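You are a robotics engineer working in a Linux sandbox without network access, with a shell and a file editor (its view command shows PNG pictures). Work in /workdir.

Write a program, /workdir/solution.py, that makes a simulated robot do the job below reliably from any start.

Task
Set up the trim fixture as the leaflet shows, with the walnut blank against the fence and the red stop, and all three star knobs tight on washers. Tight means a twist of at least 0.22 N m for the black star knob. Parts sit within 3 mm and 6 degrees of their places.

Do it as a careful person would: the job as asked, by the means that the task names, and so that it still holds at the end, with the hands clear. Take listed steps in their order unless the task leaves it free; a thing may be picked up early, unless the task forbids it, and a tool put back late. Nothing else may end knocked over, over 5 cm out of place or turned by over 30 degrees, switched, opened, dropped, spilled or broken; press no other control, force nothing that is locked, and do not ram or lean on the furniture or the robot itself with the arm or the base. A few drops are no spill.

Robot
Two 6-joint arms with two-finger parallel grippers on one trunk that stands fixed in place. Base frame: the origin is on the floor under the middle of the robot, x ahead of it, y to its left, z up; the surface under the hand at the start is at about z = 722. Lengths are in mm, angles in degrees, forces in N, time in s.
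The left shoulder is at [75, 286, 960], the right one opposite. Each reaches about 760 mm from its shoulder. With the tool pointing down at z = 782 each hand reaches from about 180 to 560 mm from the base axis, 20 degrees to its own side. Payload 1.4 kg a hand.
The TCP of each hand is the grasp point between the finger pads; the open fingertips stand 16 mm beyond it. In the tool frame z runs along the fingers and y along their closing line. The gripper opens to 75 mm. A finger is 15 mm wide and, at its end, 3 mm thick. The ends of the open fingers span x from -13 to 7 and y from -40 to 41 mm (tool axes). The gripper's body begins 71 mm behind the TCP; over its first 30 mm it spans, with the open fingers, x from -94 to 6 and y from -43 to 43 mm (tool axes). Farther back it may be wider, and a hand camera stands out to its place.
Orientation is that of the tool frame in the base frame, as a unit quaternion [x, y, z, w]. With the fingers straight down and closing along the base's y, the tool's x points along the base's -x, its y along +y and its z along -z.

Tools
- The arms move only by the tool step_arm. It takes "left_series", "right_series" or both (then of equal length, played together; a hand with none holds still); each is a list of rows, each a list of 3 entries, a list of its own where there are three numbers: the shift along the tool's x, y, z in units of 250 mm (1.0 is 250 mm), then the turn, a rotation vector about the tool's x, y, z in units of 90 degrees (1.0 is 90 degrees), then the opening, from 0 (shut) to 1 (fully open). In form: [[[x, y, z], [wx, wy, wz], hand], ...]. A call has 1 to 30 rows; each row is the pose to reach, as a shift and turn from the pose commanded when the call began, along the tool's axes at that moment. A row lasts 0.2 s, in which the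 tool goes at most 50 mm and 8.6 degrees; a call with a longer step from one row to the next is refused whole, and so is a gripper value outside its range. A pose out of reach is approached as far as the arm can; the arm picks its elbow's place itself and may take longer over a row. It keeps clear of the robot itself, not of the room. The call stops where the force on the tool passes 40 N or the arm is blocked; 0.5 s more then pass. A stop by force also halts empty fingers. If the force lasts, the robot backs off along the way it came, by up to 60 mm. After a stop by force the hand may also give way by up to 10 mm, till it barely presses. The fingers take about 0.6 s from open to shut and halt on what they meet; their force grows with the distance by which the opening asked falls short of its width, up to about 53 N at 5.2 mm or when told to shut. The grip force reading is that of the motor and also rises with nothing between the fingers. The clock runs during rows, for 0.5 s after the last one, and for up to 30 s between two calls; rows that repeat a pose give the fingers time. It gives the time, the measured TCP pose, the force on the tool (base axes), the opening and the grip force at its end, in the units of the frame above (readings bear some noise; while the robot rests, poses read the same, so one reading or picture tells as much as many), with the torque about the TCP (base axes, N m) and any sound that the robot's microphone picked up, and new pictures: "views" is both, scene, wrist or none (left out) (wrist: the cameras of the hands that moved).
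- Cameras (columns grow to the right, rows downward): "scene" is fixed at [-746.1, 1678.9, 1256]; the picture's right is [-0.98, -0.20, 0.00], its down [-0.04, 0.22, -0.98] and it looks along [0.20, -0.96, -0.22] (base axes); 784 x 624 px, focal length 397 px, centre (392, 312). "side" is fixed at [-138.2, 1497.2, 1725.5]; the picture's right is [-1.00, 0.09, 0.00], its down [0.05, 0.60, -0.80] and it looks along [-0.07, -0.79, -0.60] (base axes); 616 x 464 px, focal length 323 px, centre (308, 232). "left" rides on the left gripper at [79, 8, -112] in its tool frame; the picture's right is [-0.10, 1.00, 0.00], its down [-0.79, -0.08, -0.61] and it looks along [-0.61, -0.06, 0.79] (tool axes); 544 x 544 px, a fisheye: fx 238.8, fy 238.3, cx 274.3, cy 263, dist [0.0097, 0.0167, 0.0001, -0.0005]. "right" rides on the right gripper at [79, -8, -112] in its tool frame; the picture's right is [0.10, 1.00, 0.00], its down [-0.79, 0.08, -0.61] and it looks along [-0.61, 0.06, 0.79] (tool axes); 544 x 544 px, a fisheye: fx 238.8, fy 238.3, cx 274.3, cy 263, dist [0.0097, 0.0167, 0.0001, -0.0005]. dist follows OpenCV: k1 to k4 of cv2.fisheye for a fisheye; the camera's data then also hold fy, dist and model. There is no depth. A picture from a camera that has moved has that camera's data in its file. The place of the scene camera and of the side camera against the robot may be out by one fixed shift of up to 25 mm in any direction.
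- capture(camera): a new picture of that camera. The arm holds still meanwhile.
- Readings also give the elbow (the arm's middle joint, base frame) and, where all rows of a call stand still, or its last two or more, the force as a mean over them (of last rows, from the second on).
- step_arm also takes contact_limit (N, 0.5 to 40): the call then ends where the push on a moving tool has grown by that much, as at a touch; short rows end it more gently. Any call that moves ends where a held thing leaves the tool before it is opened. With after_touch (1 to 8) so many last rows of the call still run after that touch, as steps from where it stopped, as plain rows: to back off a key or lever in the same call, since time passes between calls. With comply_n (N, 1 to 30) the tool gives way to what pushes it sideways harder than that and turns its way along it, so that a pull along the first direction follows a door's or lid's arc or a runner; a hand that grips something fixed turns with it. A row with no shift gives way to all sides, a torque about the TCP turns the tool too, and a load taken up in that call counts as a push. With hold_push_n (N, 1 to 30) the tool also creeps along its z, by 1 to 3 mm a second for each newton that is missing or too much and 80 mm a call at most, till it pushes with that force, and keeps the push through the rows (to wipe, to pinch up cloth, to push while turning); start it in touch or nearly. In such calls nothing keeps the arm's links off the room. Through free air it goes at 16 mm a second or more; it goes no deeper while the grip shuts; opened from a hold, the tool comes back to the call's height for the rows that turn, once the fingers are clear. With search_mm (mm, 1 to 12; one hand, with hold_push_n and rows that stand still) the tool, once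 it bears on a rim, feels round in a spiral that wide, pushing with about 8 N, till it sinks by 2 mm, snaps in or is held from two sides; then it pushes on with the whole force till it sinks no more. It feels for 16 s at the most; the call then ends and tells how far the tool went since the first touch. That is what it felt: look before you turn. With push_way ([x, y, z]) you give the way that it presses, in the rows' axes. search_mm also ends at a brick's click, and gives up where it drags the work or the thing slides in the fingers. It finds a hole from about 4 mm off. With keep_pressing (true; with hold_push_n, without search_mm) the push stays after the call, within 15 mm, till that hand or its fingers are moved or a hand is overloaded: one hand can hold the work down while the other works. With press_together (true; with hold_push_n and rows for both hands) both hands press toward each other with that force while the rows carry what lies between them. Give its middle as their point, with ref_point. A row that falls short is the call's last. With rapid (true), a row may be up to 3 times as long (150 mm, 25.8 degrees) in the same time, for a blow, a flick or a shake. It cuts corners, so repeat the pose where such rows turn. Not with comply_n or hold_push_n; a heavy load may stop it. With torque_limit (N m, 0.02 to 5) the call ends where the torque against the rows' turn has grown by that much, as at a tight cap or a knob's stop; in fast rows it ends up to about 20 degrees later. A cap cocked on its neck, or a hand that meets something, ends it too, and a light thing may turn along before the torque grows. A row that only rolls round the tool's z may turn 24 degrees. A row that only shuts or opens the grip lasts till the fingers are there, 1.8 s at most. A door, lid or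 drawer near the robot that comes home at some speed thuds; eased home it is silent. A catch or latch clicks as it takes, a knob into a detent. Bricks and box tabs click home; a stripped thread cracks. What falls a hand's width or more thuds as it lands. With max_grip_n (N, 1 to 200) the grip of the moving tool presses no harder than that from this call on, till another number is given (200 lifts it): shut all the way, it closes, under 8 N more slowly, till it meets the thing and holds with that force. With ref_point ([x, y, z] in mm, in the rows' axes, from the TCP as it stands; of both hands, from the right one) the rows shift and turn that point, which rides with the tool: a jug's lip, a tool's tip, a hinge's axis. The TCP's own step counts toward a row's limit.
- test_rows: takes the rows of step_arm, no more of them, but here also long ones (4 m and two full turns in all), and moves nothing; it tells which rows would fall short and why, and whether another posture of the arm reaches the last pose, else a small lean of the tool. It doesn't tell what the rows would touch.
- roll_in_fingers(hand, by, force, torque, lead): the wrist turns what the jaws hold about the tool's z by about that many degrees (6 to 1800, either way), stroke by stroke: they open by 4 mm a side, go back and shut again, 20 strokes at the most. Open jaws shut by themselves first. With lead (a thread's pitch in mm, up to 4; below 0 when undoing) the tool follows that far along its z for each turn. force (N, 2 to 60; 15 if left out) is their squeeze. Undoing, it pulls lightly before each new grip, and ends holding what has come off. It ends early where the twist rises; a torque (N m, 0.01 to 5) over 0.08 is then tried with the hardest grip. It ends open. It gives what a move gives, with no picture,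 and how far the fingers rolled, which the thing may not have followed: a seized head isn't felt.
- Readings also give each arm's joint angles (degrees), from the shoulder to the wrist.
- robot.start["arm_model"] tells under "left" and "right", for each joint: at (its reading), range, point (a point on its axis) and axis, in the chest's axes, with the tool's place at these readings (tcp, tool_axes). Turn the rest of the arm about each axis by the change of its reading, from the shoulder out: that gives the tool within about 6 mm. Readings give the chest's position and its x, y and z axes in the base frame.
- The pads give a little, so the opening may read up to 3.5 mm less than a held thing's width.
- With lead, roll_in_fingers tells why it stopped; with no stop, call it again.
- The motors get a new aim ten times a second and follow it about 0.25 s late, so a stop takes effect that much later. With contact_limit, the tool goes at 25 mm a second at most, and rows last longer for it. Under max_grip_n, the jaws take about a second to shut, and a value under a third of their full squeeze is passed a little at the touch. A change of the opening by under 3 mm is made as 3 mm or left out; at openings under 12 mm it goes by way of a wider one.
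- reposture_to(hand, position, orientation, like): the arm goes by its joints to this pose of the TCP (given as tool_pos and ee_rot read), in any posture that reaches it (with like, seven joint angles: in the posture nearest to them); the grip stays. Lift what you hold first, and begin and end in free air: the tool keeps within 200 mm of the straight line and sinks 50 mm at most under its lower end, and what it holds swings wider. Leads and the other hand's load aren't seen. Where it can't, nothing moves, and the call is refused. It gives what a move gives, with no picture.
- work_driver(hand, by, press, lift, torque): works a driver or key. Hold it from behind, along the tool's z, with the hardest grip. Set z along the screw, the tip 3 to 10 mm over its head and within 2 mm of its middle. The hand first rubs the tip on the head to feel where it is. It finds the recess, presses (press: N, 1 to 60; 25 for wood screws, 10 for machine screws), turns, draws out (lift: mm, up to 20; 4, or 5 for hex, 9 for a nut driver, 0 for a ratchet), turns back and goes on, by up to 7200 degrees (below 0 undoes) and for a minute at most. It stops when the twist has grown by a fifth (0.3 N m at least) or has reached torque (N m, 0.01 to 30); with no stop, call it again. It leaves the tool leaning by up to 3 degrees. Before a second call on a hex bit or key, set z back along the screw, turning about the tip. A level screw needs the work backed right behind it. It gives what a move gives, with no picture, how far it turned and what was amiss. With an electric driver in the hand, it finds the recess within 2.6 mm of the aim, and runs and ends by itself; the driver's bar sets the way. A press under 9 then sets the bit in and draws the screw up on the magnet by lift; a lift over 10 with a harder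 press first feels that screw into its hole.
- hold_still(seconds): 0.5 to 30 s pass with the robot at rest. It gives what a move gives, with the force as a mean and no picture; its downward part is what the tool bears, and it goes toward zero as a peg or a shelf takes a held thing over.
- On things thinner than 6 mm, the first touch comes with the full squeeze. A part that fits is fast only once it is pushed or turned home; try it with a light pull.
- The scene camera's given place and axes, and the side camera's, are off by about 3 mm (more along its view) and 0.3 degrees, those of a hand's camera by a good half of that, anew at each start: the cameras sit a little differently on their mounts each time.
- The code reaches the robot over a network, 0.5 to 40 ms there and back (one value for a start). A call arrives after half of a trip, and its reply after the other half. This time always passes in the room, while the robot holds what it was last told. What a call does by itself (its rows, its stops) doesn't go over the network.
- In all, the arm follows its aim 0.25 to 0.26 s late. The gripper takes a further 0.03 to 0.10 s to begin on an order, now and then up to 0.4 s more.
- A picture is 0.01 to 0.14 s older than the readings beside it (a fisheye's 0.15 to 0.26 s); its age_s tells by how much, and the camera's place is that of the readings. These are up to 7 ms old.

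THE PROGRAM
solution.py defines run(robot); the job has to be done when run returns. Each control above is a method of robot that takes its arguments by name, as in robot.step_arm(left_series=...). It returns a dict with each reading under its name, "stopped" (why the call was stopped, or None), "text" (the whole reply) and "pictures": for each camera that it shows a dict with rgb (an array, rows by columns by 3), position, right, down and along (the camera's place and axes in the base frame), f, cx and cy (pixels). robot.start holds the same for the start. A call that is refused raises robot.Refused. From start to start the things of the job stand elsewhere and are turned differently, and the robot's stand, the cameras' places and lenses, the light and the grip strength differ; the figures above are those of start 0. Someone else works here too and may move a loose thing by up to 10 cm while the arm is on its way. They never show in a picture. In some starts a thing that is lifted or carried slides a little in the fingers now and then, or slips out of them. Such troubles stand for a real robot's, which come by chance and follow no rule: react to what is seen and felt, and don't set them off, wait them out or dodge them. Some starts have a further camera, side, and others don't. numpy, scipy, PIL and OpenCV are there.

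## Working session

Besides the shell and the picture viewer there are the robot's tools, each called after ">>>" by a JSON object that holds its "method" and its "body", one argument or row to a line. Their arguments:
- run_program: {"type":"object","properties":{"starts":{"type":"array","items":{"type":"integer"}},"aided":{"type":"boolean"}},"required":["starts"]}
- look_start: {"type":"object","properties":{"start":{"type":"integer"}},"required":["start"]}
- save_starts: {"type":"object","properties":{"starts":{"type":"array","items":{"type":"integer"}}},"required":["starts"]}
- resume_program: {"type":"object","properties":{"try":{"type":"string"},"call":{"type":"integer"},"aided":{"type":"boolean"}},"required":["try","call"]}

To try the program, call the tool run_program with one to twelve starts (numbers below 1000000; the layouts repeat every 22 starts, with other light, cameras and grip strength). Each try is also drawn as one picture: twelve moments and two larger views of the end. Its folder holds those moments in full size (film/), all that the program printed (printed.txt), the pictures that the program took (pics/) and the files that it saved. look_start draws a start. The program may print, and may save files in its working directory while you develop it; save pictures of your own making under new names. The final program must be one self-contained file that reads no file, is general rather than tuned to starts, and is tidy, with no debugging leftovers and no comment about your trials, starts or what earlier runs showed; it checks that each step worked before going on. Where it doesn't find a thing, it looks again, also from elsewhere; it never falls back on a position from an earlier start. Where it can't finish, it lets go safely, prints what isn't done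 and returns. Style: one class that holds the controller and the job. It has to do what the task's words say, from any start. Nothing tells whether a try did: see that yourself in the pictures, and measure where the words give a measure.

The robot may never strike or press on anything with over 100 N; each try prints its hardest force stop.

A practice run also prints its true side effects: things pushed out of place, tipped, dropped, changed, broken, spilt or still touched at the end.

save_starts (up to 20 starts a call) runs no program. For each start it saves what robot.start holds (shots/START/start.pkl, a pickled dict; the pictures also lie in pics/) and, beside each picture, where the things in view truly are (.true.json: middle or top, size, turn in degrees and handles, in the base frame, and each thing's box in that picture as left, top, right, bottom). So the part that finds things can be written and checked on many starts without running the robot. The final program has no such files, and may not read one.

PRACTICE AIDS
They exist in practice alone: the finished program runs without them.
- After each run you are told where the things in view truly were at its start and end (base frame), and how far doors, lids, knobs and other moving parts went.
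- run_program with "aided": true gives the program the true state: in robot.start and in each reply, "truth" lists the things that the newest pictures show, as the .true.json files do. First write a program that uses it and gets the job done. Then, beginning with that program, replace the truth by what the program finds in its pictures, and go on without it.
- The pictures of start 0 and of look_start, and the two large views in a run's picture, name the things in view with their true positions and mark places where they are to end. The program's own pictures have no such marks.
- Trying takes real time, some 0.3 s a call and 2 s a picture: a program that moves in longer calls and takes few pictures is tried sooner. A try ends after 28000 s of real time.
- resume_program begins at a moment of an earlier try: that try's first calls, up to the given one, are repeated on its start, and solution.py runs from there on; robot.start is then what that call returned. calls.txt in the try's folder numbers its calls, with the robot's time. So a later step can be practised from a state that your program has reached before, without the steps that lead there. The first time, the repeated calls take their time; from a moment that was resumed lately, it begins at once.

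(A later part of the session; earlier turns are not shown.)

```bash
cd /workdir; cat src/30_motion.py src/40_vision.py
```

```text
    # Motion

    def read(self, arm):
        """Takes the arm's readings from the last reply; the tool's place sharpens its rounded angles."""
        joints = np.array(self.reply[arm.name + '_joint angles'], float)[JOINTS]
        state = self.forward(arm, joints)
        slope = state.jacobian[:3]
        miss = self.reply[arm.name + '_tool_pos'] - state.pose[:3, 3]
        arm.joints = joints + slope.T @ np.linalg.solve(slope @ slope.T + 6 * np.eye(3), miss)
        arm.width = self.reply[arm.name + '_width']
        arm.force = np.array(self.reply[arm.name + '_contact_force'])

    def take_aim(self, arm, joints):
        """Sends the arm to an absolute aim, so that the program knows what the motors were told."""
        arm.aim = self.forward(arm, joints).pose
        self.robot.reposture_to(hand=arm.name, position=arm.aim[:3, 3].tolist(), like=np.insert(joints, 2, 0).tolist(),
                                orientation=Rotation.from_matrix(arm.aim[:3, :3]).as_quat().tolist())
        self.reply = self.robot.hold_still(seconds=0.5)
        self.read(arm)

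    def play(self, arm, rows, **options):
        """Plays rows of joint aims, with what the held part weighs made up for."""
        rows = np.array(rows)
        if arm.held:
            rows -= self.torques(self.state(arm), arm.held.pose[:3, 3], -9.81 * arm.held.shape.mass * Z) / STIFFNESS
        rows[:, 2] = np.maximum(rows[:, 2], LEAST_BEND)
        aims = self.forward(arm, np.clip(rows, arm.limits[0] + 0.3, arm.limits[1] - 0.3)).pose
        for first in range(0, len(aims), 30):
            self.send(arm, aims[first:first + 30], **options)

    def send(self, arm, aims, views='none', **options):
        steps = between(frame(), np.linalg.inv(arm.aim) @ np.array(aims))
        series = [[(step[:3] / 250).tolist(), (step[3:] / 90).tolist(), arm.opening / 75] for step in steps]
        self.reply = self.robot.step_arm(**{arm.name + '_series': series}, views=views, rapid=True, **options)
        arm.aim = aims[-1]
        self.read(arm)
        if arm.held:
            arm.held.pose = self.camera(arm) @ arm.grasp
        if self.reply['stopped']:
            reason = self.reply['stopped']
            self.take_aim(arm, arm.joints - 2 * SHOULDER)
            raise Mishap(f'the {arm.name} arm was stopped: {reason}')

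    def rows_along(self, arm, waypoints, speed):
        """Rows through joint waypoints that start and end gently and lead each joint by its friction."""
        waypoints = np.array(waypoints)
        poses = self.forward(arm, waypoints).pose
        shifts, turns = np.linalg.norm(between(poses[:-1], poses[1:]).reshape(-1, 2, 3), axis=2).T
        lengths = np.max([shifts, 3.6 * turns, 4 * np.abs(np.diff(waypoints, axis=0)).max(1)], 0) + 1e-6
        along = np.r_[0, np.cumsum(lengths)]
        phase = np.linspace(0, 1, int(along[-1] / speed) + 4)
        eased = along[-1] * (phase - 0.7 * np.sin(2 * np.pi * phase) / (2 * np.pi))
        rows = np.transpose([np.interp(eased, along, column) for column in waypoints.T])
        half = (len(rows) + 1) // 2
        ways = np.array([rows[min(index + 2, len(rows) - 1)] - rows[max(index - half // 2 - 2, 0)]
                         for index in range(len(rows))])
        whole = waypoints[-1] - waypoints[0]
        ways = np.where(np.abs(ways) > 0.15, ways, whole * (np.abs(whole) > 0.15))
        return list(rows + np.sign(ways) * FRICTION * self.stickiness(arm, rows))

    def follow(self, arm, *legs):
        """Moves through legs of (joint waypoints, mm a row) and leaves the motors slack at the end."""
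        rows, joints = [], arm.joints
        for waypoints, speed in legs:
            rows += self.rows_along(arm, [joints, *waypoints], speed)
            joints = waypoints[-1]
        self.play(arm, rows + [rows[-1]] * 2 + [joints])

    def line(self, arm, goal, start=None, near=None):
        """Joint waypoints on a straight line, as far as the arm reaches along it."""
        start = self.tool(arm) if start is None else start
        poses = nudge(start, between(start, goal) * np.linspace(0.2, 1, 5)[:, None])
        joints, room = self.inverse(arm, poses, arm.joints if near is None else near)
        return joints if room.min() >= 0 else joints[:max(1, np.argmax(room < 0))]

    def slide(self, arm, goal, speed=12):
        self.follow(arm, (self.line(arm, goal), speed))

    def travel(self, arm, goal):
        """Goes to these joint angles over everything on the table."""
        ground = self.relief(12, [arm.held])
        points = np.vstack([self.hand_points(arm.opening), self.held_points(arm)])
        phase = np.linspace(0, 1, 21)[1:, None]
        for arch in (0, 4, 8, 14, 22, 32):
            path = arm.joints + (goal - arm.joints) * np.clip(phase * 1.25 - 0.125, 0, 1)
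            path[:, 1] -= arch * np.minimum(1, 10 * np.minimum(phase, 1 - phase))[:, 0]
            gaps = self.clearance(ground, self.state(arm, np.vstack([arm.joints, path])).pose, points)
            distance = np.abs(goal - arm.joints).max()
            if gaps[2:-2].min() > min(30, min(gaps[0], gaps[-1]) - 2 + distance):
                break
        self.follow(arm, (path, 45))

    def pulse(self, arm, error, point, spin=0.5, height=0.5, tilt=0.6):
        """Corrects a small error of a point that rides with the tool, by one kick of the joints.

        The wrist's joints take fine steps and the large ones coarse steps, so those join in only where it pays.
        """
        state = self.state(arm)
        slope = state.jacobian.copy()
        slope[:3] += np.radians(np.cross(slope[3:].T, point - state.pose[:3, 3]).T)
        weights = np.array([1, 1, height, tilt, tilt, spin])
        slopes, error = slope * weights[:, None] * JOINT_SETS[:, None], error * weights
        back = np.swapaxes(slopes, 1, 2)
        steps = np.linalg.solve(back @ slopes + 0.02 * np.eye(6), back @ error[:, None])
        best = np.argmin((((slopes @ steps)[..., 0] - error) ** 2).sum(1) + JOINT_SETS @ PULSE_EFFORT)
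        step, used = steps[best, :, 0], JOINT_SETS[best]
        start, way, size = arm.joints, np.sign(step) * used, np.abs(step)
        if size.max() > 2.5:
            self.follow(arm, ([start + step], 10))
            return
        row, column = (way > 0).astype(int), np.arange(6)
        breakaway = arm.pulse[row, column] * self.stickiness(arm, start)
        kick = start + way * (breakaway + size + (1 / PULSE_GAIN - 1) * np.minimum(size, 0.8))
        self.play(arm, [start, kick, kick, start + step])
        gone = (arm.joints - start) * way
        short = np.where(gone < 0.03, np.maximum(size, 0.2), size - gone)
        learnt = arm.pulse[row, column] + 0.5 * np.clip(short, -0.5, 0.5) * used
        arm.pulse[row, column] = np.clip(learnt, 0.5 * PULSE_START, 2 * PULSE_START)

    def settle(self, arm, goal, across=1.0, upright=1.5, tries=5):
        """Brings the tool to a pose close by, going by the readings."""
        for _ in range(tries):
            tool = self.tool(arm)
            error = between(tool, goal)
            if np.hypot(*error[:2]) < across and abs(error[2]) < upright and np.abs(error[3:]).max() < 1.2:
                break
            self.pulse(arm, error, tool[:3, 3], height=across / upright)

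    def grip(self, arm, opening, force=200):
        arm.opening = float(np.clip(opening, 0, 75))
        self.send(arm, [arm.aim] * 5, max_grip_n=force)

    def snap(self, arm):
        self.send(arm, [arm.aim], views='wrist')
        self.forget(arm)
        return self.new_view(arm, self.reply['pictures'][arm.name])

    def look(self, arm):
        """Takes a picture with the arm at rest and finds the camera in it."""
        view = self.snap(arm)
        self.locate(view)
        if arm.held:
            arm.held.pose = self.camera(arm) @ arm.grasp
        return view

    # Pictures

    @staticmethod
    def project(view, points):
        local = (points - view.pose[:3, 3]) @ view.pose[:3, :3]
        across = np.hypot(local[..., 0], local[..., 1]) + 1e-9
        angle = np.minimum(np.arctan2(across, local[..., 2]), 1.8)
        radius = angle * np.polyval(view.lens, angle ** 2)
        return local[..., :2] * (radius / across)[..., None] * view.focal + view.centre

    @staticmethod
    def rays(view, pixels):
        flat = (pixels - view.centre) / view.focal
        angle = radius = np.hypot(flat[..., 0], flat[..., 1]) + 1e-9
        for _ in range(6):
            angle = radius / np.polyval(view.lens, angle ** 2)
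        local = np.concatenate([flat * (np.sin(angle) / radius)[..., None], np.cos(angle)[..., None]], -1)
        return local @ view.pose[:3, :3].T

    def on_level(self, view, pixels, height):
        """Where the rays through these pixels meet a level."""
        rays, eye = self.rays(view, pixels), view.pose[:3, 3]
        return eye + rays * ((height - eye[2]) / np.minimum(rays[..., 2], -1e-3))[..., None]

    @staticmethod
    def sample(image, pixels):
        grid = pixels.reshape(len(pixels), -1, 2).astype(np.float32)
        values = cv2.remap(image, grid, None, cv2.INTER_LINEAR, borderMode=cv2.BORDER_CONSTANT)
        return values.reshape(pixels.shape[:-1] + image.shape[2:])

    def cover(self, view, pieces, margin=0):
        """The pixels that these convex clouds of points cover."""
        mask = np.zeros(view.image.shape[:2], np.uint8)
        for piece in pieces:
            outline = cv2.convexHull((self.project(view, piece) * 16).astype(np.int32))
            cv2.fillConvexPoly(mask, outline, 1, shift=4)
        return cv2.dilate(mask, np.ones((2 * margin + 1,) * 2, np.uint8)) > 0

    @staticmethod
    def finger_pieces(width):
        pieces = []
        for side in (1, -1):
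            cuts = [np.c_[oblong(x0, x1, y0, y1) + (0, width / 2), np.full(4, z)] * (1, side, 1)
                    for z, x0, x1, y0, y1 in FINGER]
            pieces += [np.vstack(pair) for pair in zip(cuts, cuts[1:])]
        return pieces

    def new_view(self, arm, picture):
        """A picture of a hand camera, with the pixels that the hand itself leaves free."""
        view = Record(arm=arm, pose=self.camera(arm), lens=np.r_[picture['dist'][::-1], 1], tints={},
                      focal=np.array([picture['f'], picture['fy']]), centre=np.array([picture['cx'], picture['cy']]),
                      image=cv2.GaussianBlur(picture['rgb'].astype(np.float32), (0, 0), 0.6))
        rows, columns = np.indices(view.image.shape[:2])
        inside = np.hypot(columns - view.centre[0], rows - view.centre[1]) < 1.09 * view.focal[0]
        carriage = oblong(-95, 11, -arm.width / 2 - 24, max(44, arm.width / 2 + 24)) * (1, arm.side)
        hand = self.finger_pieces(arm.width) + [extruded(*prism) for prism in HAND + [(carriage, -72, -63)]]
        view.free = inside & ~self.cover(view, [carry(self.tool(arm), piece) for piece in hand], 4)
        return view

    def tint(self, view, kind):
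        """How much each pixel has the colour of this kind of part, from 0 to 1."""
        if not view.tints:
            grid = np.stack(np.meshgrid(np.arange(-150, 151, 10), np.arange(-390, 391, 10), [BOARD_TOP]), -1)
            grid = grid.reshape(-1, 3)
            pixels = self.project(view, grid[~self.hidden_by(self.fixed[1], view.pose[:3, 3], grid, 3)])
            colours = self.sample(view.image, pixels)[self.sample(view.free.astype(np.float32), pixels) > 0.99]
            grey = np.median(colours, 0) if len(colours) > 20 else np.full(3, 120.0)
            red, green, blue = np.moveaxis(np.log((view.image + 2) / (grey + 2)), -1, 0).astype(np.float32)
            bright = np.maximum(red, blue)
            around = cv2.morphologyEx(cv2.blur(bright, (5, 5)), cv2.MORPH_CLOSE, np.ones((65, 65), np.uint8))
            view.tints[None] = np.dstack([red - blue, red - green, bright, bright - around.clip(-0.6, 0.1)])
            slope = np.hypot(*np.gradient(green))
            view.tints['washer'] = slope ** 2 / (slope ** 2 + 0.035 ** 2)
        if kind not in view.tints:
            tint = 1
            for weights, low, high, soft in TINTS[kind]:
                value = view.tints[None] @ np.float32(weights)
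                tint = tint * np.clip(0.5 + np.minimum(value - low, high - value) / (2 * soft), 0, 1)
            view.tints[kind] = tint
        return view.tints[kind]

    # Edges

    @staticmethod
    def edges(thing, eye):
        """Short lengths of the edges that face the eye: middles, ways, and kinds.

        Kind 1 is part of the outline and 2 the rim of a hole; both have their inside on the left.
        """
        eye = carry(np.linalg.inv(thing.pose), eye)
        runs = []
        for outline, low, high in thing.shape.prisms:
            ahead = np.roll(outline, -1, 0)
            way = unit(ahead - outline)
            front = ((eye[:2] - outline) * way[:, ::-1] * (1, -1)).sum(1) > 0
            for level, sense, facing in ((high, 1, eye[2] > high), (low, -1, eye[2] < low)):
                ends = [np.c_[points, np.full(len(points), level)][front | facing] for points in (outline, ahead)]
                runs.append((*ends[::sense if facing else -sense], (front != facing)[front | facing]))
            before = np.roll(front, 1)
            sharp = (way * np.roll(way, 1, 0)).sum(1) < 0.6
            shown = (front != before) | (front & sharp & (len(outline) < 12))
            heights = np.where(before[shown, None], (low, high), (high, low)).T
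            runs.append((*(np.c_[outline[shown], z] for z in heights), (front != before)[shown]))
        top, bottom = thing.shape.corners[:, 2].max(), thing.shape.corners[:, 2].min()
        for x, y, radius in thing.shape.holes:
            rim = np.c_[circle(radius, (x, y), 16), np.full(16, top if eye[2] > top else bottom)]
            runs.append((rim, np.roll(rim, -1 if eye[2] > top else 1, 0), np.full(16, 2)))
        starts, ends, kinds = (np.concatenate(column) for column in zip(*runs))
        counts = np.maximum(1, np.linalg.norm(ends - starts, axis=1) // (2.9 + thing.shape.radius / 200)).astype(int)
        run = np.repeat(np.arange(len(counts)), counts)
        ways = (ends - starts)[run] / counts[run, None]
        middles = starts[run] + ways * (np.arange(len(run)) - (np.cumsum(counts) - counts)[run] + 0.5)[:, None]
        return carry(thing.pose, middles), ways @ thing.pose[:3, :3].T, kinds[run]

    @staticmethod
    def hidden_by(thing, eye, points, margin):
        """Which points lie behind or within the thing, made thicker by the margin."""
        back = np.linalg.inv(thing.pose)
        eye, points = carry(back, eye), carry(back, points)
        hidden = np.zeros(len(points), bool)
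        near = np.linalg.norm(np.cross(unit(points - eye), eye), axis=1) < thing.shape.radius + 2
        for piece in thing.shape.pieces if near.any() else ():
            normals = piece.planes[:, :3]
            rate = (points[near] - eye) @ normals.T
            cross = (margin - piece.planes[:, 3] - normals @ eye) / np.where(np.abs(rate) < 1e-9, 1e-9, rate)
            hidden[near] |= np.where(rate < 0, cross, 0).max(1) < np.where(rate >= 0, cross, 1).min(1).clip(max=1)
        return hidden

    def probe(self, view, things, pivot, doubt):
        """Seeks the visible edges of these things in the picture, each across its own way."""
        eye = view.pose[:3, 3]
        found = [self.edges(thing, eye) for thing in things]
        names = np.repeat([thing.kind for thing in things], [len(points) for points, _, _ in found])
        points, ways, kinds = (np.concatenate(column) for column in zip(*found))
        free = view.free.astype(np.float32)
        shown = (self.sample(free, self.project(view, points)) > 0.5) & ((names != 'board') | (points[:, 2] > 11))
        for other in self.fixed + self.parts + things[:1]:
            loose = all(other is not thing for thing in things + self.fixed)
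            margin = 1.0 if loose and things[0] is self.fixed[0] else -0.3
            shown[shown] = ~self.hidden_by(other, eye, points[shown], margin) if shown.any() else False
        if not shown.any():
            return None
        points, ways, kinds, names = points[shown], ways[shown], kinds[shown], names[shown]
        pixels = self.project(view, points)
        along = (self.project(view, points + ways / 100) - pixels) * 100
        share = np.minimum(1, np.linalg.norm(along, axis=1) / 4)
        along = unit(along)
        across = along[:, ::-1] * (-1, 1)
        slope = ((self.project(view, points + np.eye(3)[:, None] / 100) - pixels) * across).sum(-1).T * 100
        slope = np.c_[slope, np.radians(np.cross(points - pivot, slope))]
        reach = int(np.clip(2.5 * np.percentile(np.sqrt((slope @ doubt * slope).sum(1)), 80), 4, 60))
        offsets = np.arange(-reach - 2.0, reach + 3)
        line = pixels[:, None] + across[:, None] * offsets[:, None]
        colour = sum(self.sample(view.image, line + side * along[:, None]) for side in (-1.3, 0, 1.3)) / 3
        change = (colour[:, 2:] - colour[:, :-2]) / 2
        strength = np.sqrt((change ** 2).mean(-1) + 3 * change.var(-1))
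        outward_lighter = ((kinds == 2) & (names != 'washer')) | ((kinds == 1) & (names == 'stud'))
        strength[outward_lighter] = change[outward_lighter].mean(-1)
        strength[names == 'board'] = change[names == 'board'] @ (0.8, 0, -0.8)
        strength = np.maximum(strength, 0) * (self.sample(free, line[:, 1:-1]) > 0.99)
        before, here, after = strength[:, :-2], strength[:, 1:-1], strength[:, 2:]
        peaks = (here > before) & (here >= after) & (before > 0) & (after > 0)
        contrast = peaks * here / (colour[:, 2:-2].mean(-1) + 25)
        weight = contrast ** 2 / (contrast ** 2 + 0.03 ** 2) * (contrast > 0.01)
        if things[0].kind in TINTS:
            tint = self.sample(self.tint(view, things[0].kind), line)
            inner, outer = tint[:, :-4], tint[:, 4:]
            weight *= np.where(kinds[:, None] == 1, 0.15 + 0.85 * inner * (1 - 0.7 * outer), 0.7)
        best = np.argsort(-weight * (1 + contrast), 1)[:, :4]
        shift = offsets[2:-2] + np.clip((before - after) / 2 / np.minimum(before - 2 * here + after, -1e-9), -0.5, 0.5)
        return Record(shift=np.take_along_axis(shift, best, 1), weight=np.take_along_axis(weight, best, 1),
                      share=share, slope=slope, reach=np.full(len(share), reach))

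    @staticmethod
    def agreement(edges, steps, blur):
        misfit = edges.shift - (steps @ edges.slope.T)[..., None]
        return edges.weight * edges.share[:, None] / (1 + (misfit / blur) ** 2) ** 2

    def descend(self, edges, step, mean, sureness, blurs):
        """Robust least squares from one first guess: the step, its information, and its merit."""
        rows = np.arange(len(edges.share))
        for blur in blurs:
            agreement = self.agreement(edges, step, blur)
            best = agreement.argmax(1)
            weighted = edges.slope.T * agreement[rows, best] / 0.8 ** 2
            information = weighted @ edges.slope
            step = np.linalg.solve(information + sureness, weighted @ edges.shift[rows, best] + sureness @ mean)
        merit = self.agreement(edges, step, blurs[-1]).max(1).sum()
        return Record(step=step, information=information, merit=merit, count=edges.share.sum(), edges=edges,
                      rank=merit - (step - mean) @ sureness @ (step - mean) / 2)

    def align(self, views, things, pivot, doubt):
        """Finds the motion about the pivot that lays the things' edges on those in the pictures."""
        sureness, moved, fit = np.linalg.inv(doubt), frame(pivot), None
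        for _ in range(4):
            back = frame(pivot) @ np.linalg.inv(moved)
            probes = [self.probe(Record(**{**vars(view), 'pose': back @ view.pose}), things, pivot, doubt)
                      for view in views]
            probes = [vars(probe) for probe in probes if probe]
            if not probes:
                return None
            edges = Record(**{key: np.concatenate([probe[key] for probe in probes]) for key in probes[0]})
            mean, reach = between(frame(pivot), back @ frame(pivot)), edges.reach.max()
            if reach > 5:
                guesses = self.random.multivariate_normal(np.zeros(6), doubt, 20 * reach + 100)
                guesses[0] = 0
                few = Record(**{key: value[::1 + len(value) // 300] for key, value in vars(edges).items()})
                order = np.argsort(-self.agreement(few, guesses, reach / 5).max(-1).sum(-1))[:10]
                fits = [self.descend(edges, guess, mean, sureness, np.geomspace(reach * 0.3, 1.5, 8))
                        for guess in guesses[order]]
                fit = max(fits, key=lambda candidate: candidate.rank)
            else:
                fit = self.descend(edges, np.zeros(6), mean, sureness, [2, 1.5, 1, 1, 0.8, 0.8])
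            moved = moved @ frame(fit.step[:3], turn(fit.step[3:]))
            doubt = doubt / 9
            if reach <= 5 and np.abs(edges.slope @ fit.step).max() < 0.7:
                break
        fit.motion = moved @ np.linalg.inv(frame(pivot))
        return fit

    def locate(self, view):
        """Finds the camera by the board's edges, and learns the arm's errors from that."""
        arm = view.arm
        slope = self.camera_slope(arm)
        fit = self.align([view], self.fixed, view.pose[:3, 3], slope @ arm.doubt @ slope.T)
        if fit and fit.merit < 0.33 * fit.count:
            wider = arm.doubt + BOARD_SLIP
            second = self.align([view], self.fixed, view.pose[:3, 3], slope @ wider @ slope.T)
            if second and second.merit > 1.3 * fit.merit + 10:
                fit, arm.doubt = second, wider
        view.located = bool(fit) and fit.merit > max(25, 0.15 * fit.count)
        if view.located:
            expected = slope @ arm.doubt @ slope.T
            found = np.linalg.inv(fit.motion) @ view.pose
            noise = np.linalg.inv(fit.information + 1e-6 * np.eye(6)) * 2
            gain = arm.doubt @ slope.T @ np.linalg.inv(expected)
            for _ in range(2):
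                arm.hidden = arm.hidden + gain @ between(self.camera(arm), found)
            arm.doubt = arm.doubt - arm.doubt @ slope.T @ np.linalg.solve(expected + noise, slope @ arm.doubt)
            view.pose = found
        return fit

    def find_board(self, views):
        """Seeks the grey board on the wooden table; the pose found is in the views' own frame."""
        cell = 6
        xs, ys = np.arange(150, 960, cell), np.arange(-900, 901, cell)
        grid = np.stack(np.meshgrid(xs, ys, [TABLE_HEIGHT + BOARD_TOP], indexing='ij'), -1)[:, :, 0]
        greyness = 0
        for view in views:
            pixels = self.project(view, grid)
            colour = self.sample(view.image, pixels)
            warmth = (colour[..., 0] - colour[..., 2]) / (colour[..., 0] + colour[..., 2] + 20)
            light = colour.mean(-1) * (self.sample(view.free.astype(np.float32), pixels) > 0.99)
            usable = light > 0.4 * np.percentile(light, 95)
            low, high = np.percentile(warmth[usable], (5, 60))
            greyness = greyness + np.clip(((low + high) / 2 - warmth) / (high - low) * 3, -1, 1) * usable
        offsets = np.stack(np.meshgrid(*[np.arange(-80, 81) * cell] * 2, [0], indexing='ij'), -1)[:, :, 0]
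        found = []
        for yaw in range(-45, 46, 3):
            beyond = (np.abs(offsets @ turn(yaw * Z)) - (160, 400, 100)).max(-1)
            template = np.select([beyond < -50, beyond < 0, beyond < 50], [0.3, 1, -1]).astype(np.float32)
            match = cv2.filter2D(greyness.astype(np.float32), -1, template, borderType=cv2.BORDER_CONSTANT)
            row, column = np.unravel_index(match.argmax(), match.shape)
            found.append((match.max(), xs[row], ys[column], yaw))
        _, x, y, yaw = max(found)
        return frame((x, y, TABLE_HEIGHT), turn(yaw * Z))

    def refine(self, part, views, doubt):
        """Fits a part's pose to its edges in the pictures."""
        fit = self.align(views, [part], part.pose[:3, 3], doubt)
        if fit:
            part.pose = fit.motion @ part.pose
        return fit
```

```bash
cd /workdir; cat src/45_find.py src/50_plan.py src/60_handle.py
```

```text
    # Finding parts

    def loose(self):
        return [part for part in self.parts if not part.placed]

    def sightings(self, kind, views, middle, reach):
        """Poses in which the pictures, laid out on the table, look like this kind of part; the best first."""
        cell = 1.5 if kind in ('pin', 'washer') else 3
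        low, high = np.maximum(TABLE[0], middle[:2] - reach), np.minimum(TABLE[1], middle[:2] + reach)
        grid = np.stack(np.meshgrid(*map(np.arange, low, high, (cell, cell)), indexing='ij'), -1)
        ground = self.height_at(self.relief(0, self.loose()), grid)
        points = np.dstack([grid, ground + USUAL_REST[kind][2, 3] * (2 if kind == 'washer' else 1)])
        known = [carry(part.pose, piece.corners) for part in self.parts for piece in part.shape.pieces
                 if not (part.placed and part.kind in ('stop', 'featherboard'))]
        looks = weights = 0
        for view in views:
            clear = (view.free & ~self.cover(view, known + LEAFLET, 3)).astype(np.float32)
            pixels, sight = self.project(view, points), view.pose[:3, 3] - points
            weight = self.sample(clear, pixels) * (250 * sight[..., 2] / (sight ** 2).sum(-1)) ** 3
            looks = looks + weight * (2 * self.sample(self.tint(view, kind), pixels) - 1)
            weights = weights + weight
        looks = (looks / (weights + 0.01)).astype(np.float32)
        found = []
        for pose, template in self.templates(kind, cell):
            match = cv2.filter2D(looks, -1, template, borderType=cv2.BORDER_CONSTANT) * (ground < 50)
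            peaks = (match == cv2.dilate(match, np.ones((9, 9), np.uint8))) & (match > 0.4)
            found += [(match[at], frame((*grid[at], ground[at])) @ pose) for at in zip(*np.nonzero(peaks))]
        kept = []
        for _, pose in sorted(found, key=lambda pair: -pair[0]):
            if all(np.linalg.norm(pose[:2, 3] - other[:2, 3]) > 18 for other in kept):
                kept.append(pose)
        return kept

    @staticmethod
    def templates(kind, cell):
        """A part's resting poses, each with a picture from above that is positive on it and negative round it."""
        size = int((SHAPES[kind].radius + 14) / cell)
        grid = np.stack(np.meshgrid(*[np.arange(-size, size + 1) * cell] * 2, indexing='ij'), -1)
        yaws = [0] if kind in ('knob', 'washer') else np.arange(0, 180, 4 if SHAPES[kind].radius > 100 else 10)
        for yaw in yaws:
            pose = frame(rotation=turn(yaw * Z)) @ USUAL_REST[kind]
            planes = ConvexHull(carry(pose, SHAPES[kind].corners)[:, :2]).equations
            beyond = (grid @ planes[:, :2].T + planes[:, 2]).max(-1)
            if kind == 'washer':
                on = (np.abs(beyond) < 0.9) | (np.abs(beyond + 7.6) < 0.9)
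                off = (np.abs(beyond + 3.8) < 1.2) | (np.abs(beyond - 6) < 1.5)
            else:
                on, off = beyond < -2 * (kind == 'knob'), (beyond > cell) & (beyond < 4 * cell)
            yield pose, (on / on.sum() - off / off.sum()).astype(np.float32)

    def guesses(self, kind, sighting):
        """The poses that a sighting may stand for."""
        place = sighting[:3, 3] - USUAL_REST[kind][2, 3] * Z
        if kind == 'knob':
            ground = self.height_at(self.relief(0, self.loose()), place[:2] + circle(9, count=8))
            return [frame((*place[:2], level), turn(yaw * Z)) @ rest for level in np.unique(ground)
                    for rest in RESTS[kind] for yaw in ((0, 30) if abs(rest[2, 2]) > 0.99 else range(0, 360, 30))]
        yaw = np.degrees(np.arctan2(-sighting[0, 1], sighting[1, 1]))
        halves = (0, 180) if kind in ('stop', 'featherboard') else (0,)
        shifts = np.arange(-36, 37, 12) if kind in ('fence', 'blank') else (0,)
        return [frame(place, turn((yaw + half) * Z)) @ frame(shift * X) @ rest
                for rest in RESTS[kind] for half in halves for shift in shifts]

    def likeness(self, part, views, fit):
        """How well a fitted part explains the pictures, from 0 to 1: by all its edges, by those that
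        fix it in its least certain direction, and by its colour."""
        if not fit or fit.count < 8:
            return 0
        ways = unit(fit.edges.slope[:, :3]) @ part.pose[:3, :2]
        agreement = self.agreement(fit.edges, fit.step, 0.8).max(1)
        weakest = (agreement @ ways ** 2 / (fit.edges.share @ ways ** 2 + 2)).min()
        likeness = (fit.merit / (fit.count + 5) + weakest) / 2
        if part.kind in TINTS:
            pieces = [carry(part.pose, piece.corners) for piece in part.shape.pieces]
            inside, near = (np.hstack([self.tint(view, part.kind)[self.cover(view, pieces, margin) & view.free]
                                       for view in views]) for margin in (0, 6))
            outside = (near.sum() - inside.sum()) / (len(near) - len(inside) + 1)
            likeness *= np.clip(0.4 + inside.sum() / (len(inside) + 1) - outside, 0, 1)
        return likeness

    def propped(self, part, ground):
        """The pose in which a part comes to lie when it is lowered onto uneven ground."""
        offsets = self.body(part) @ part.pose[:3, :3].T
        needed = self.height_at(ground, offsets + part.pose[:3, 3]) - offsets[:, 2]
        height, along, across = linprog([1, 0, 0], -np.c_[np.ones(len(offsets)), offsets[:, :2]], -needed,
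                                        bounds=[(None, None), (-0.4, 0.4), (-0.4, 0.4)]).x
        return nudge(part.pose, (0, 0, height - part.pose[2, 3], *np.degrees((across, -along, 0))))

    def examine(self, kind, poses, views, shift=4):
        """The part of this kind that fits the pictures best, starting from each of these poses."""
        place = poses[0][:3, 3]
        views = [view for view in views if self.sample(view.free.astype(np.float32), self.project(view, place[None]))]
        views = sorted(views, key=lambda view: np.sum((view.pose[:3, 3] - place) ** 2) / view.pose[2, 3])[:3]
        ground = self.relief(0, self.loose())
        best = Record(likeness=0)
        for pose in poses if views else ():
            starts = [(pose, 0)]
            if kind == 'pin':
                starts += [(pose, 1)] * int(pose[2, 2] > 0.9)
            elif kind != 'washer' and np.ptp(self.height_at(ground, carry(pose, SHAPES[kind].corners))) > 5:
                starts += [(pose, 1), (self.propped(self.new_thing(kind, pose), ground), 1)]
            for start, leaning in starts:
                part = self.new_thing(kind, start)
                spin = min(10, 350 / part.shape.radius)
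                fit = self.refine(part, views, self.pose_doubt(part, shift, 0.4 + 2 * leaning, 0.5 + 5 * leaning, spin))
                unusual = leaning + (kind == 'fence' and abs(pose[2, 2]) < 0.5)
                part.likeness = self.likeness(part, views, fit) * (0.7 if kind == 'pin' else 0.88) ** unusual
                best = max(best, part, key=lambda thing: thing.likeness)
        return best

    def find(self, kind, views, count=1, middle=np.zeros(3), reach=700):
        """Up to so many parts of this kind that the pictures show near a place and that are not yet known."""
        if not views:
            return []
        choices = [self.guesses(kind, pose) for pose in self.sightings(kind, views, middle, reach)[:count + 2]]
        choices += [[pose] for pose in HOLDERS.get(kind, ()) if np.abs(pose[:2, 3] - middle[:2]).max() < reach]
        found = []
        for part in sorted((self.examine(kind, poses, views) for poses in choices), key=lambda part: -part.likeness):
            if part.likeness > LEAST_LIKENESS[kind] and len(found) < count and not any(
                    other.kind == kind and np.linalg.norm((other.pose - part.pose)[:2, 3]) < 20
                    for other in self.parts + found):
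                found.append(part)
        return found

    def close_views(self, place):
        """Pictures of a place from two sides, by the nearer hand."""
        for arm in sorted(self.arms, key=lambda arm: np.linalg.norm(self.base(arm) - place)):
            views = [self.look_at(arm, place, 200, 15, swing) for swing in (-25, 25)]
            views = [view for view in views if view and view.located]
            if views:
                return views
        return []

    def fetch(self, kind, goal):
        """A loose part of this kind, freshly seen: where it was last, or else anywhere on the table."""
        place, tries = HOLDERS.get(kind, [goal])[0][:3, 3], 0
        known = [part for part in self.loose() if part.kind == kind]
        if known:
            last = min(known, key=lambda part: np.linalg.norm((part.pose - goal)[:3, 3]) + 400 * part.tries)
            place, tries = last.pose[:3, 3] * (1, 1, 0) + 25 * Z, last.tries
            self.parts = [part for part in self.parts if part is not last]
        others = np.stack(np.meshgrid((-270, -80, 90), np.arange(-440, 441, 220), [BOARD_TOP]), -1).reshape(-1, 3)
        for at in [place, *sorted(others, key=lambda other: np.linalg.norm(other - place))]:
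            missing = COUNTS[kind] - sum(part.kind == kind for part in self.parts)
            found = self.find(kind, self.close_views(at), missing, at, 150 + SHAPES[kind].radius)
            self.note('fetch', kind, at, [(round(part.likeness, 2), part.pose[:3, 3].round(1).tolist()) for part in found])
            if found:
                self.parts += found
                part = min(found, key=lambda part: np.linalg.norm(part.pose[:3, 3] - at))
                part.tries = tries
                return part
        raise Mishap(f'no loose {kind} is to be seen')

    # Planning

    def relief(self, margin, without=()):
        """A map of the heights on and over the table, a cell to the millimetre, with everything made wider."""
        ground = np.zeros(2 * RELIEF_MIDDLE, np.float32)
        things = [thing for thing in self.fixed + self.parts if all(thing is not other for other in without)]
        pieces = [carry(thing.pose, piece.corners) for thing in things for piece in thing.shape.pieces]
        pieces += [carry(self.stand(arm), SHELF) for arm in self.arms]
        for piece in sorted(pieces, key=lambda corners: corners[:, 2].max()):
            outline = cv2.convexHull(np.round(piece[:, :2] + RELIEF_MIDDLE)[:, ::-1].astype(np.int32))
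            cv2.fillConvexPoly(ground, outline, float(piece[:, 2].max()))
        behind = ground[RELIEF_MIDDLE[0] + LEAFLET_FOOT:, RELIEF_MIDDLE[1] - 220:RELIEF_MIDDLE[1] + 220]
        np.maximum(behind, np.arange(len(behind))[:, None] * 1.45 + 3, out=behind)
        return cv2.dilate(ground, cv2.getStructuringElement(cv2.MORPH_ELLIPSE, (2 * margin + 1,) * 2))

    @staticmethod
    def height_at(ground, points):
        cells = np.clip(np.round(points[..., :2]).astype(int) + RELIEF_MIDDLE, 0, 2 * RELIEF_MIDDLE - 1)
        return ground[cells[..., 0], cells[..., 1]]

    def clearance(self, ground, poses, points):
        points = carry(poses, points)
        return (points[..., 2] - self.height_at(ground, points)).min(-1)

    @staticmethod
    def fill(corners, spacing):
        """Points about this far apart between all pairs of corners, and the corners themselves."""
        share = np.linspace(0, 1, 2 + int(np.ptp(corners, axis=0).max() / spacing))[:, None, None, None]
        points = (corners[:, None] * share + corners * (1 - share)).reshape(-1, 3)
        return np.vstack([corners, points[np.unique(points // spacing, axis=0, return_index=True)[1]]])

    def hand_points(self, opening):
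        key = int(opening)
        if key not in self.hand_clouds:
            fingers = self.finger_pieces(key)
            self.hand_clouds[key] = np.vstack(
                [self.fill(piece, 6 if piece[:, 2].max() > 0 else 14) for piece in fingers]
                + [self.fill(extruded(*HAND[0]), 20), self.fill(CAMERA_BODY, 15), extruded(*HAND[2])])
        return self.hand_clouds[key]

    def body(self, part):
        """Points all over a part, in its own frame."""
        return np.vstack([self.fill(piece.corners[::1 + len(piece.corners) // 12], 10) for piece in part.shape.pieces])

    def held_points(self, arm):
        if not arm.held:
            return np.zeros((0, 3))
        return carry(np.linalg.inv(self.tool(arm)) @ arm.held.pose, self.body(arm.held))

    def grips(self, kind):
        """Ways to hold a part clear of the palm: the tool's pose in the part's frame, the width, and a cost."""
        ways = []
        for yaw, width, point, cost in GRIPS[kind]:
            for x, z, pad_cost in PADS[kind]:
                for side in (0, 180):
                    rotations = turn((yaw + side) * Z) @ turn(np.arange(180, -180, -5)[:, None] * Y) @ DOWN
                    ways += [(pose, width, cost + pad_cost) for pose in frame(point - rotations @ (x, 0, z), rotations)]
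        poses, widths, costs = map(np.array, zip(*ways))
        palm = carry(poses, np.vstack([self.fill(extruded(*HAND[0]), 10), self.fill(CAMERA_BODY, 10)]))
        clear = (np.abs(palm) - SHAPES[kind].corners.max(0)).max(-1).min(-1) > 5
        return Record(poses=poses[clear], widths=widths[clear], costs=costs[clear])

    def wariness(self, tools):
        """An extra cost for tool poses like those from which a pick has failed before."""
        cost = 0
        for failed in self.failed_picks:
            cost = cost + 4 * np.exp(-((between(failed, tools) / (30, 30, 30, 15, 15, 15)) ** 2).sum(-1))
        return cost

    def reach_cost(self, arm, tools, openings, grounds, care=0.3):
        """How awkward each of these tool poses is; infinite where it can't be taken."""
        cost = np.full(len(tools), np.inf)
        wrist = carry(np.linalg.inv(self.stand(arm)) @ tools, (-44, 0, -165)) - arm.points[0]
        open_to = ((np.abs(tools[:, 2, 1]) < 0.55) & (tools[:, 2, 2] < -0.55) & (np.hypot(*wrist.T[:2]) < 570)
                   & (tools[:, 0, 0] * wrist[:, 0] + tools[:, 1, 0] * wrist[:, 1] < 0.65 * np.hypot(*wrist.T[:2])))
        for opening in np.unique(openings[open_to]):
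            chosen = np.flatnonzero(open_to & (openings == opening))
            tight, wide = (self.clearance(ground, tools[chosen], self.hand_points(opening)) for ground in grounds)
            cost[chosen] = np.where(tight > -1, np.clip(2 - tight, 0, 3) / 3 + np.clip(2 - wide, 0, 4) / 4, np.inf)
        chosen = np.flatnonzero(np.isfinite(cost))
        if len(chosen):
            joints, room = self.inverse(arm, tools[chosen])
            lean = np.degrees(np.arccos(-tools[chosen, 2, 2].clip(-1, 1)))
            cost[chosen] += (np.where(room > 2.5, np.clip(14 - room, 0, 14) ** 2 / 70, np.inf) + (lean / 35) ** 2
                             + (joints[:, 5] / 130) ** 2 + np.abs(tools[chosen, 2, 1]) * 6
                             + care * (np.clip(64 - joints[:, 2], 0, None) / 12) ** 2)
        return cost

    def station(self, poses, grips, grounds, extra=0.0, room=JAW_ROOM, care=0.3, sweep=0):
        """A place for a part, in its equal poses, with what each grip of each arm costs there.

        With a sweep, the hand has to go on through so many of the poses before that one.
        """
        tools = poses[:, None] @ grips.poses
        openings = np.broadcast_to(np.minimum(75, grips.widths + 2 * room), tools.shape[:2]).ravel()
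        costs = np.array([self.reach_cost(arm, tools.reshape(-1, 4, 4), openings, grounds, care)
                          .reshape(tools.shape[:2]) + extra for arm in self.arms])
        costs = (costs + np.max([np.roll(costs, step, 1) for step in range(sweep + 1)], 0)) / 2
        return Record(poses=poses, choice=costs.argmin(1), cost=costs.min(1))

    def free_spots(self, part, ground):
        """Clear, level places in front of the board, one between the arms and one before each."""
        bases = [self.base(arm) for arm in self.arms]
        grid = np.stack(np.meshgrid(np.arange(-280, -190, 10), np.arange(-450, 451, 10)), -1).reshape(-1, 2)
        ring = np.vstack([circle(radius) for radius in np.linspace(4, min(part.shape.radius + 22, 45), 6)])
        grid = grid[self.height_at(ground, grid[:, None] + ring).max(1) < 1]
        wishes = [bases[0] * share + bases[1] * (1 - share) + (280, 0, 0) for share in (0.5, 0.2, 0.8)]
        return [grid[np.linalg.norm(grid - wish[:2], axis=1).argmin()] for wish in wishes]

    def plan(self, part, goal, resting_places=(), direct=True):
        """The first carry of the cheapest way to the goal, by way of resting places if need be."""
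        kind, grips = part.kind, self.grips(part.kind)
        grounds = [self.relief(margin, [part]) for margin in (2, 6)]
        equals = frame(rotation=EQUAL_TURNS[kind])
        spins = frame(rotation=turn(np.arange(0, 360, 15)[:, None] * Z))
        leans = LEANS.get(kind, np.zeros(1))[:, None, None]
        finals = swung(goal @ (spins if kind in ROUND else equals), goal[:3, 3] - 15 * Z, -leans * Y).reshape(-1, 4, 4)
        low_view = -(finals[:, None] @ grips.poses)[..., 2, :3] @ unit(np.array([79, 0, -120]))
        squint = np.where(low_view < -0.24, np.clip(low_view + 0.75, 0, 1) ** 2 * 25, np.inf)
        if kind == 'knob':
            squint = squint + np.where(grips.widths > 37, np.inf, 0)
        squint = squint + LEAN_COST * np.repeat(leans, len(finals) // len(leans))[:, None]
        starts = part.pose @ equals
        stations = [self.station(starts, grips, grounds, self.wariness(starts[:, None] @ grips.poses)),
                    self.station(finals, grips, grounds, squint, 3, 1, 4 * (kind == 'knob'))]
        route = self.cheapest(stations, grips, direct)
        if route.cost > 2 * CARRY_COST + 3:
            upright = part.pose[2, 2] > 0.9 or kind in ('pin', 'washer')
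            stations += [self.station(pose @ spins, grips, grounds, squint / 2, 4, 0.6) for pose in resting_places]
            for spot in self.free_spots(part, grounds[0]):
                for rest in RESTS[kind][:1 if upright else None]:
                    pose = frame((*spot, 0)) @ rest
                    if kind in ROUND and abs(rest[2, 2]) > 0.99:
                        variants = [pose @ spins]
                    else:
                        variants = frame(pose[:3, 3], spins[::2, :3, :3] @ pose[:3, :3])[:, None] @ equals
                    for poses in variants:
                        if self.clearance(grounds[1], poses[0], self.body(part)) > -1:
                            stations.append(self.station(poses, grips, grounds, RELAY_COST.get(kind, 0)))
            route = self.cheapest(stations, grips, direct)
        if not np.isfinite(route.cost):
            return None
        start, end = stations[0], stations[route.station]
        return Record(arm=self.arms[route.arm], station=route.station, width=grips.widths[route.grip],
                      cost=route.cost, grip=grips.poses[route.grip],
                      strain=start.cost[route.arm, route.grip] + grips.costs[route.grip],
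                      start=start.poses[start.choice[route.arm, route.grip]],
                      end=end.poses[end.choice[route.arm, route.grip]])

    @staticmethod
    def cheapest(stations, grips, direct):
        """The first step from station 0 on the cheapest chain of carries to station 1."""
        costs = np.array([station.cost for station in stations])
        steps = np.array([(costs + cost + grips.costs).min((1, 2)) for cost in costs]) + CARRY_COST
        if not direct:
            steps[0, 1] = np.inf
        to_go = np.where(np.arange(len(stations)) == 1, 0, np.inf)
        for _ in range(4):
            to_go = np.minimum(to_go, (steps + to_go).min(1))
        station = 1 + np.argmin((steps[0] + to_go)[1:])
        first = costs[0] + costs[station] + grips.costs
        arm, grip = np.unravel_index(first.argmin(), first.shape)
        return Record(cost=to_go[0], station=station, arm=arm, grip=grip)

    def viewpoint(self, arm, point, distance, lean=20, swing=0):
        """Joint angles from which the camera sees a point clear of the fingers, leaning about so."""
        away = point - self.base(arm)
        leans, swings, stretches = (grid.ravel() for grid in np.meshgrid(
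            np.arange(-10, 61, 10), np.arange(-60, 61, 15), (1, 1.25, 1.6, 2.2)))
        bearing = np.degrees(np.arctan2(away[1], away[0]))
        rotations = turn((bearing + swings)[:, None] * Z) @ turn(-leans[:, None] * Y) @ DOWN
        sight = arm.mount[:3, 3] + (distance * stretches)[:, None] * unit(np.array([-0.15, 0, 1]))
        tools = frame(point - (rotations @ sight[..., None])[..., 0], rotations)
        joints, room = self.inverse(arm, tools)
        points = np.vstack([self.hand_points(arm.opening), self.held_points(arm)])
        possible = (room > 8) & (self.clearance(self.relief(12, [arm.held]), tools, points) > 20)
        cost = ((leans - lean) / 20) ** 2 + ((swings - swing) / 25) ** 2 + (stretches - 1) * 8
        return joints[np.where(possible, cost, np.inf).argmin()] if possible.any() else None

    # Handling

    def park(self, arm):
        """Takes an arm up to its own side, out of the other's way."""
        pose = frame(arm.points[0] * (1, 1, 0) + (260, 130 * arm.side, TABLE_HEIGHT + 250), DOWN)
        goal = self.inverse(arm, self.stand(arm) @ pose)[0]
        if np.abs(goal - arm.joints).max() > 6:
            self.travel(arm, goal)

    def use(self, arm):
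        for other in self.arms:
            if other is not arm:
                self.park(other)

    def look_at(self, arm, point, distance=190, lean=20, swing=0):
        joints = self.viewpoint(arm, np.asarray(point, float), distance, lean, swing)
        if joints is None:
            return None
        self.use(arm)
        self.travel(arm, joints)
        return self.look(arm)

    def go_over(self, arm, tool, height):
        """Travels to a place above a tool pose, or as near to that as the arm reaches."""
        self.use(arm)
        joints = self.inverse(arm, tool)[0]
        above = self.line(arm, raised(tool, height), tool, joints)[-1]
        state = self.state(arm, above)
        above[1] += (tool[2, 3] + height - state.pose[2, 3]) / state.jacobian[2, 1]
        self.travel(arm, above)

    def rise(self, arm, height, speed=15):
        goal = raised(self.tool(arm), height)
        path = self.line(arm, goal)
        state = self.state(arm, path[-1])
        last = path[-1] + SHOULDER * (goal[2, 3] - state.pose[2, 3]) / state.jacobian[2, 1]
        self.follow(arm, ([*path, last], speed))
```

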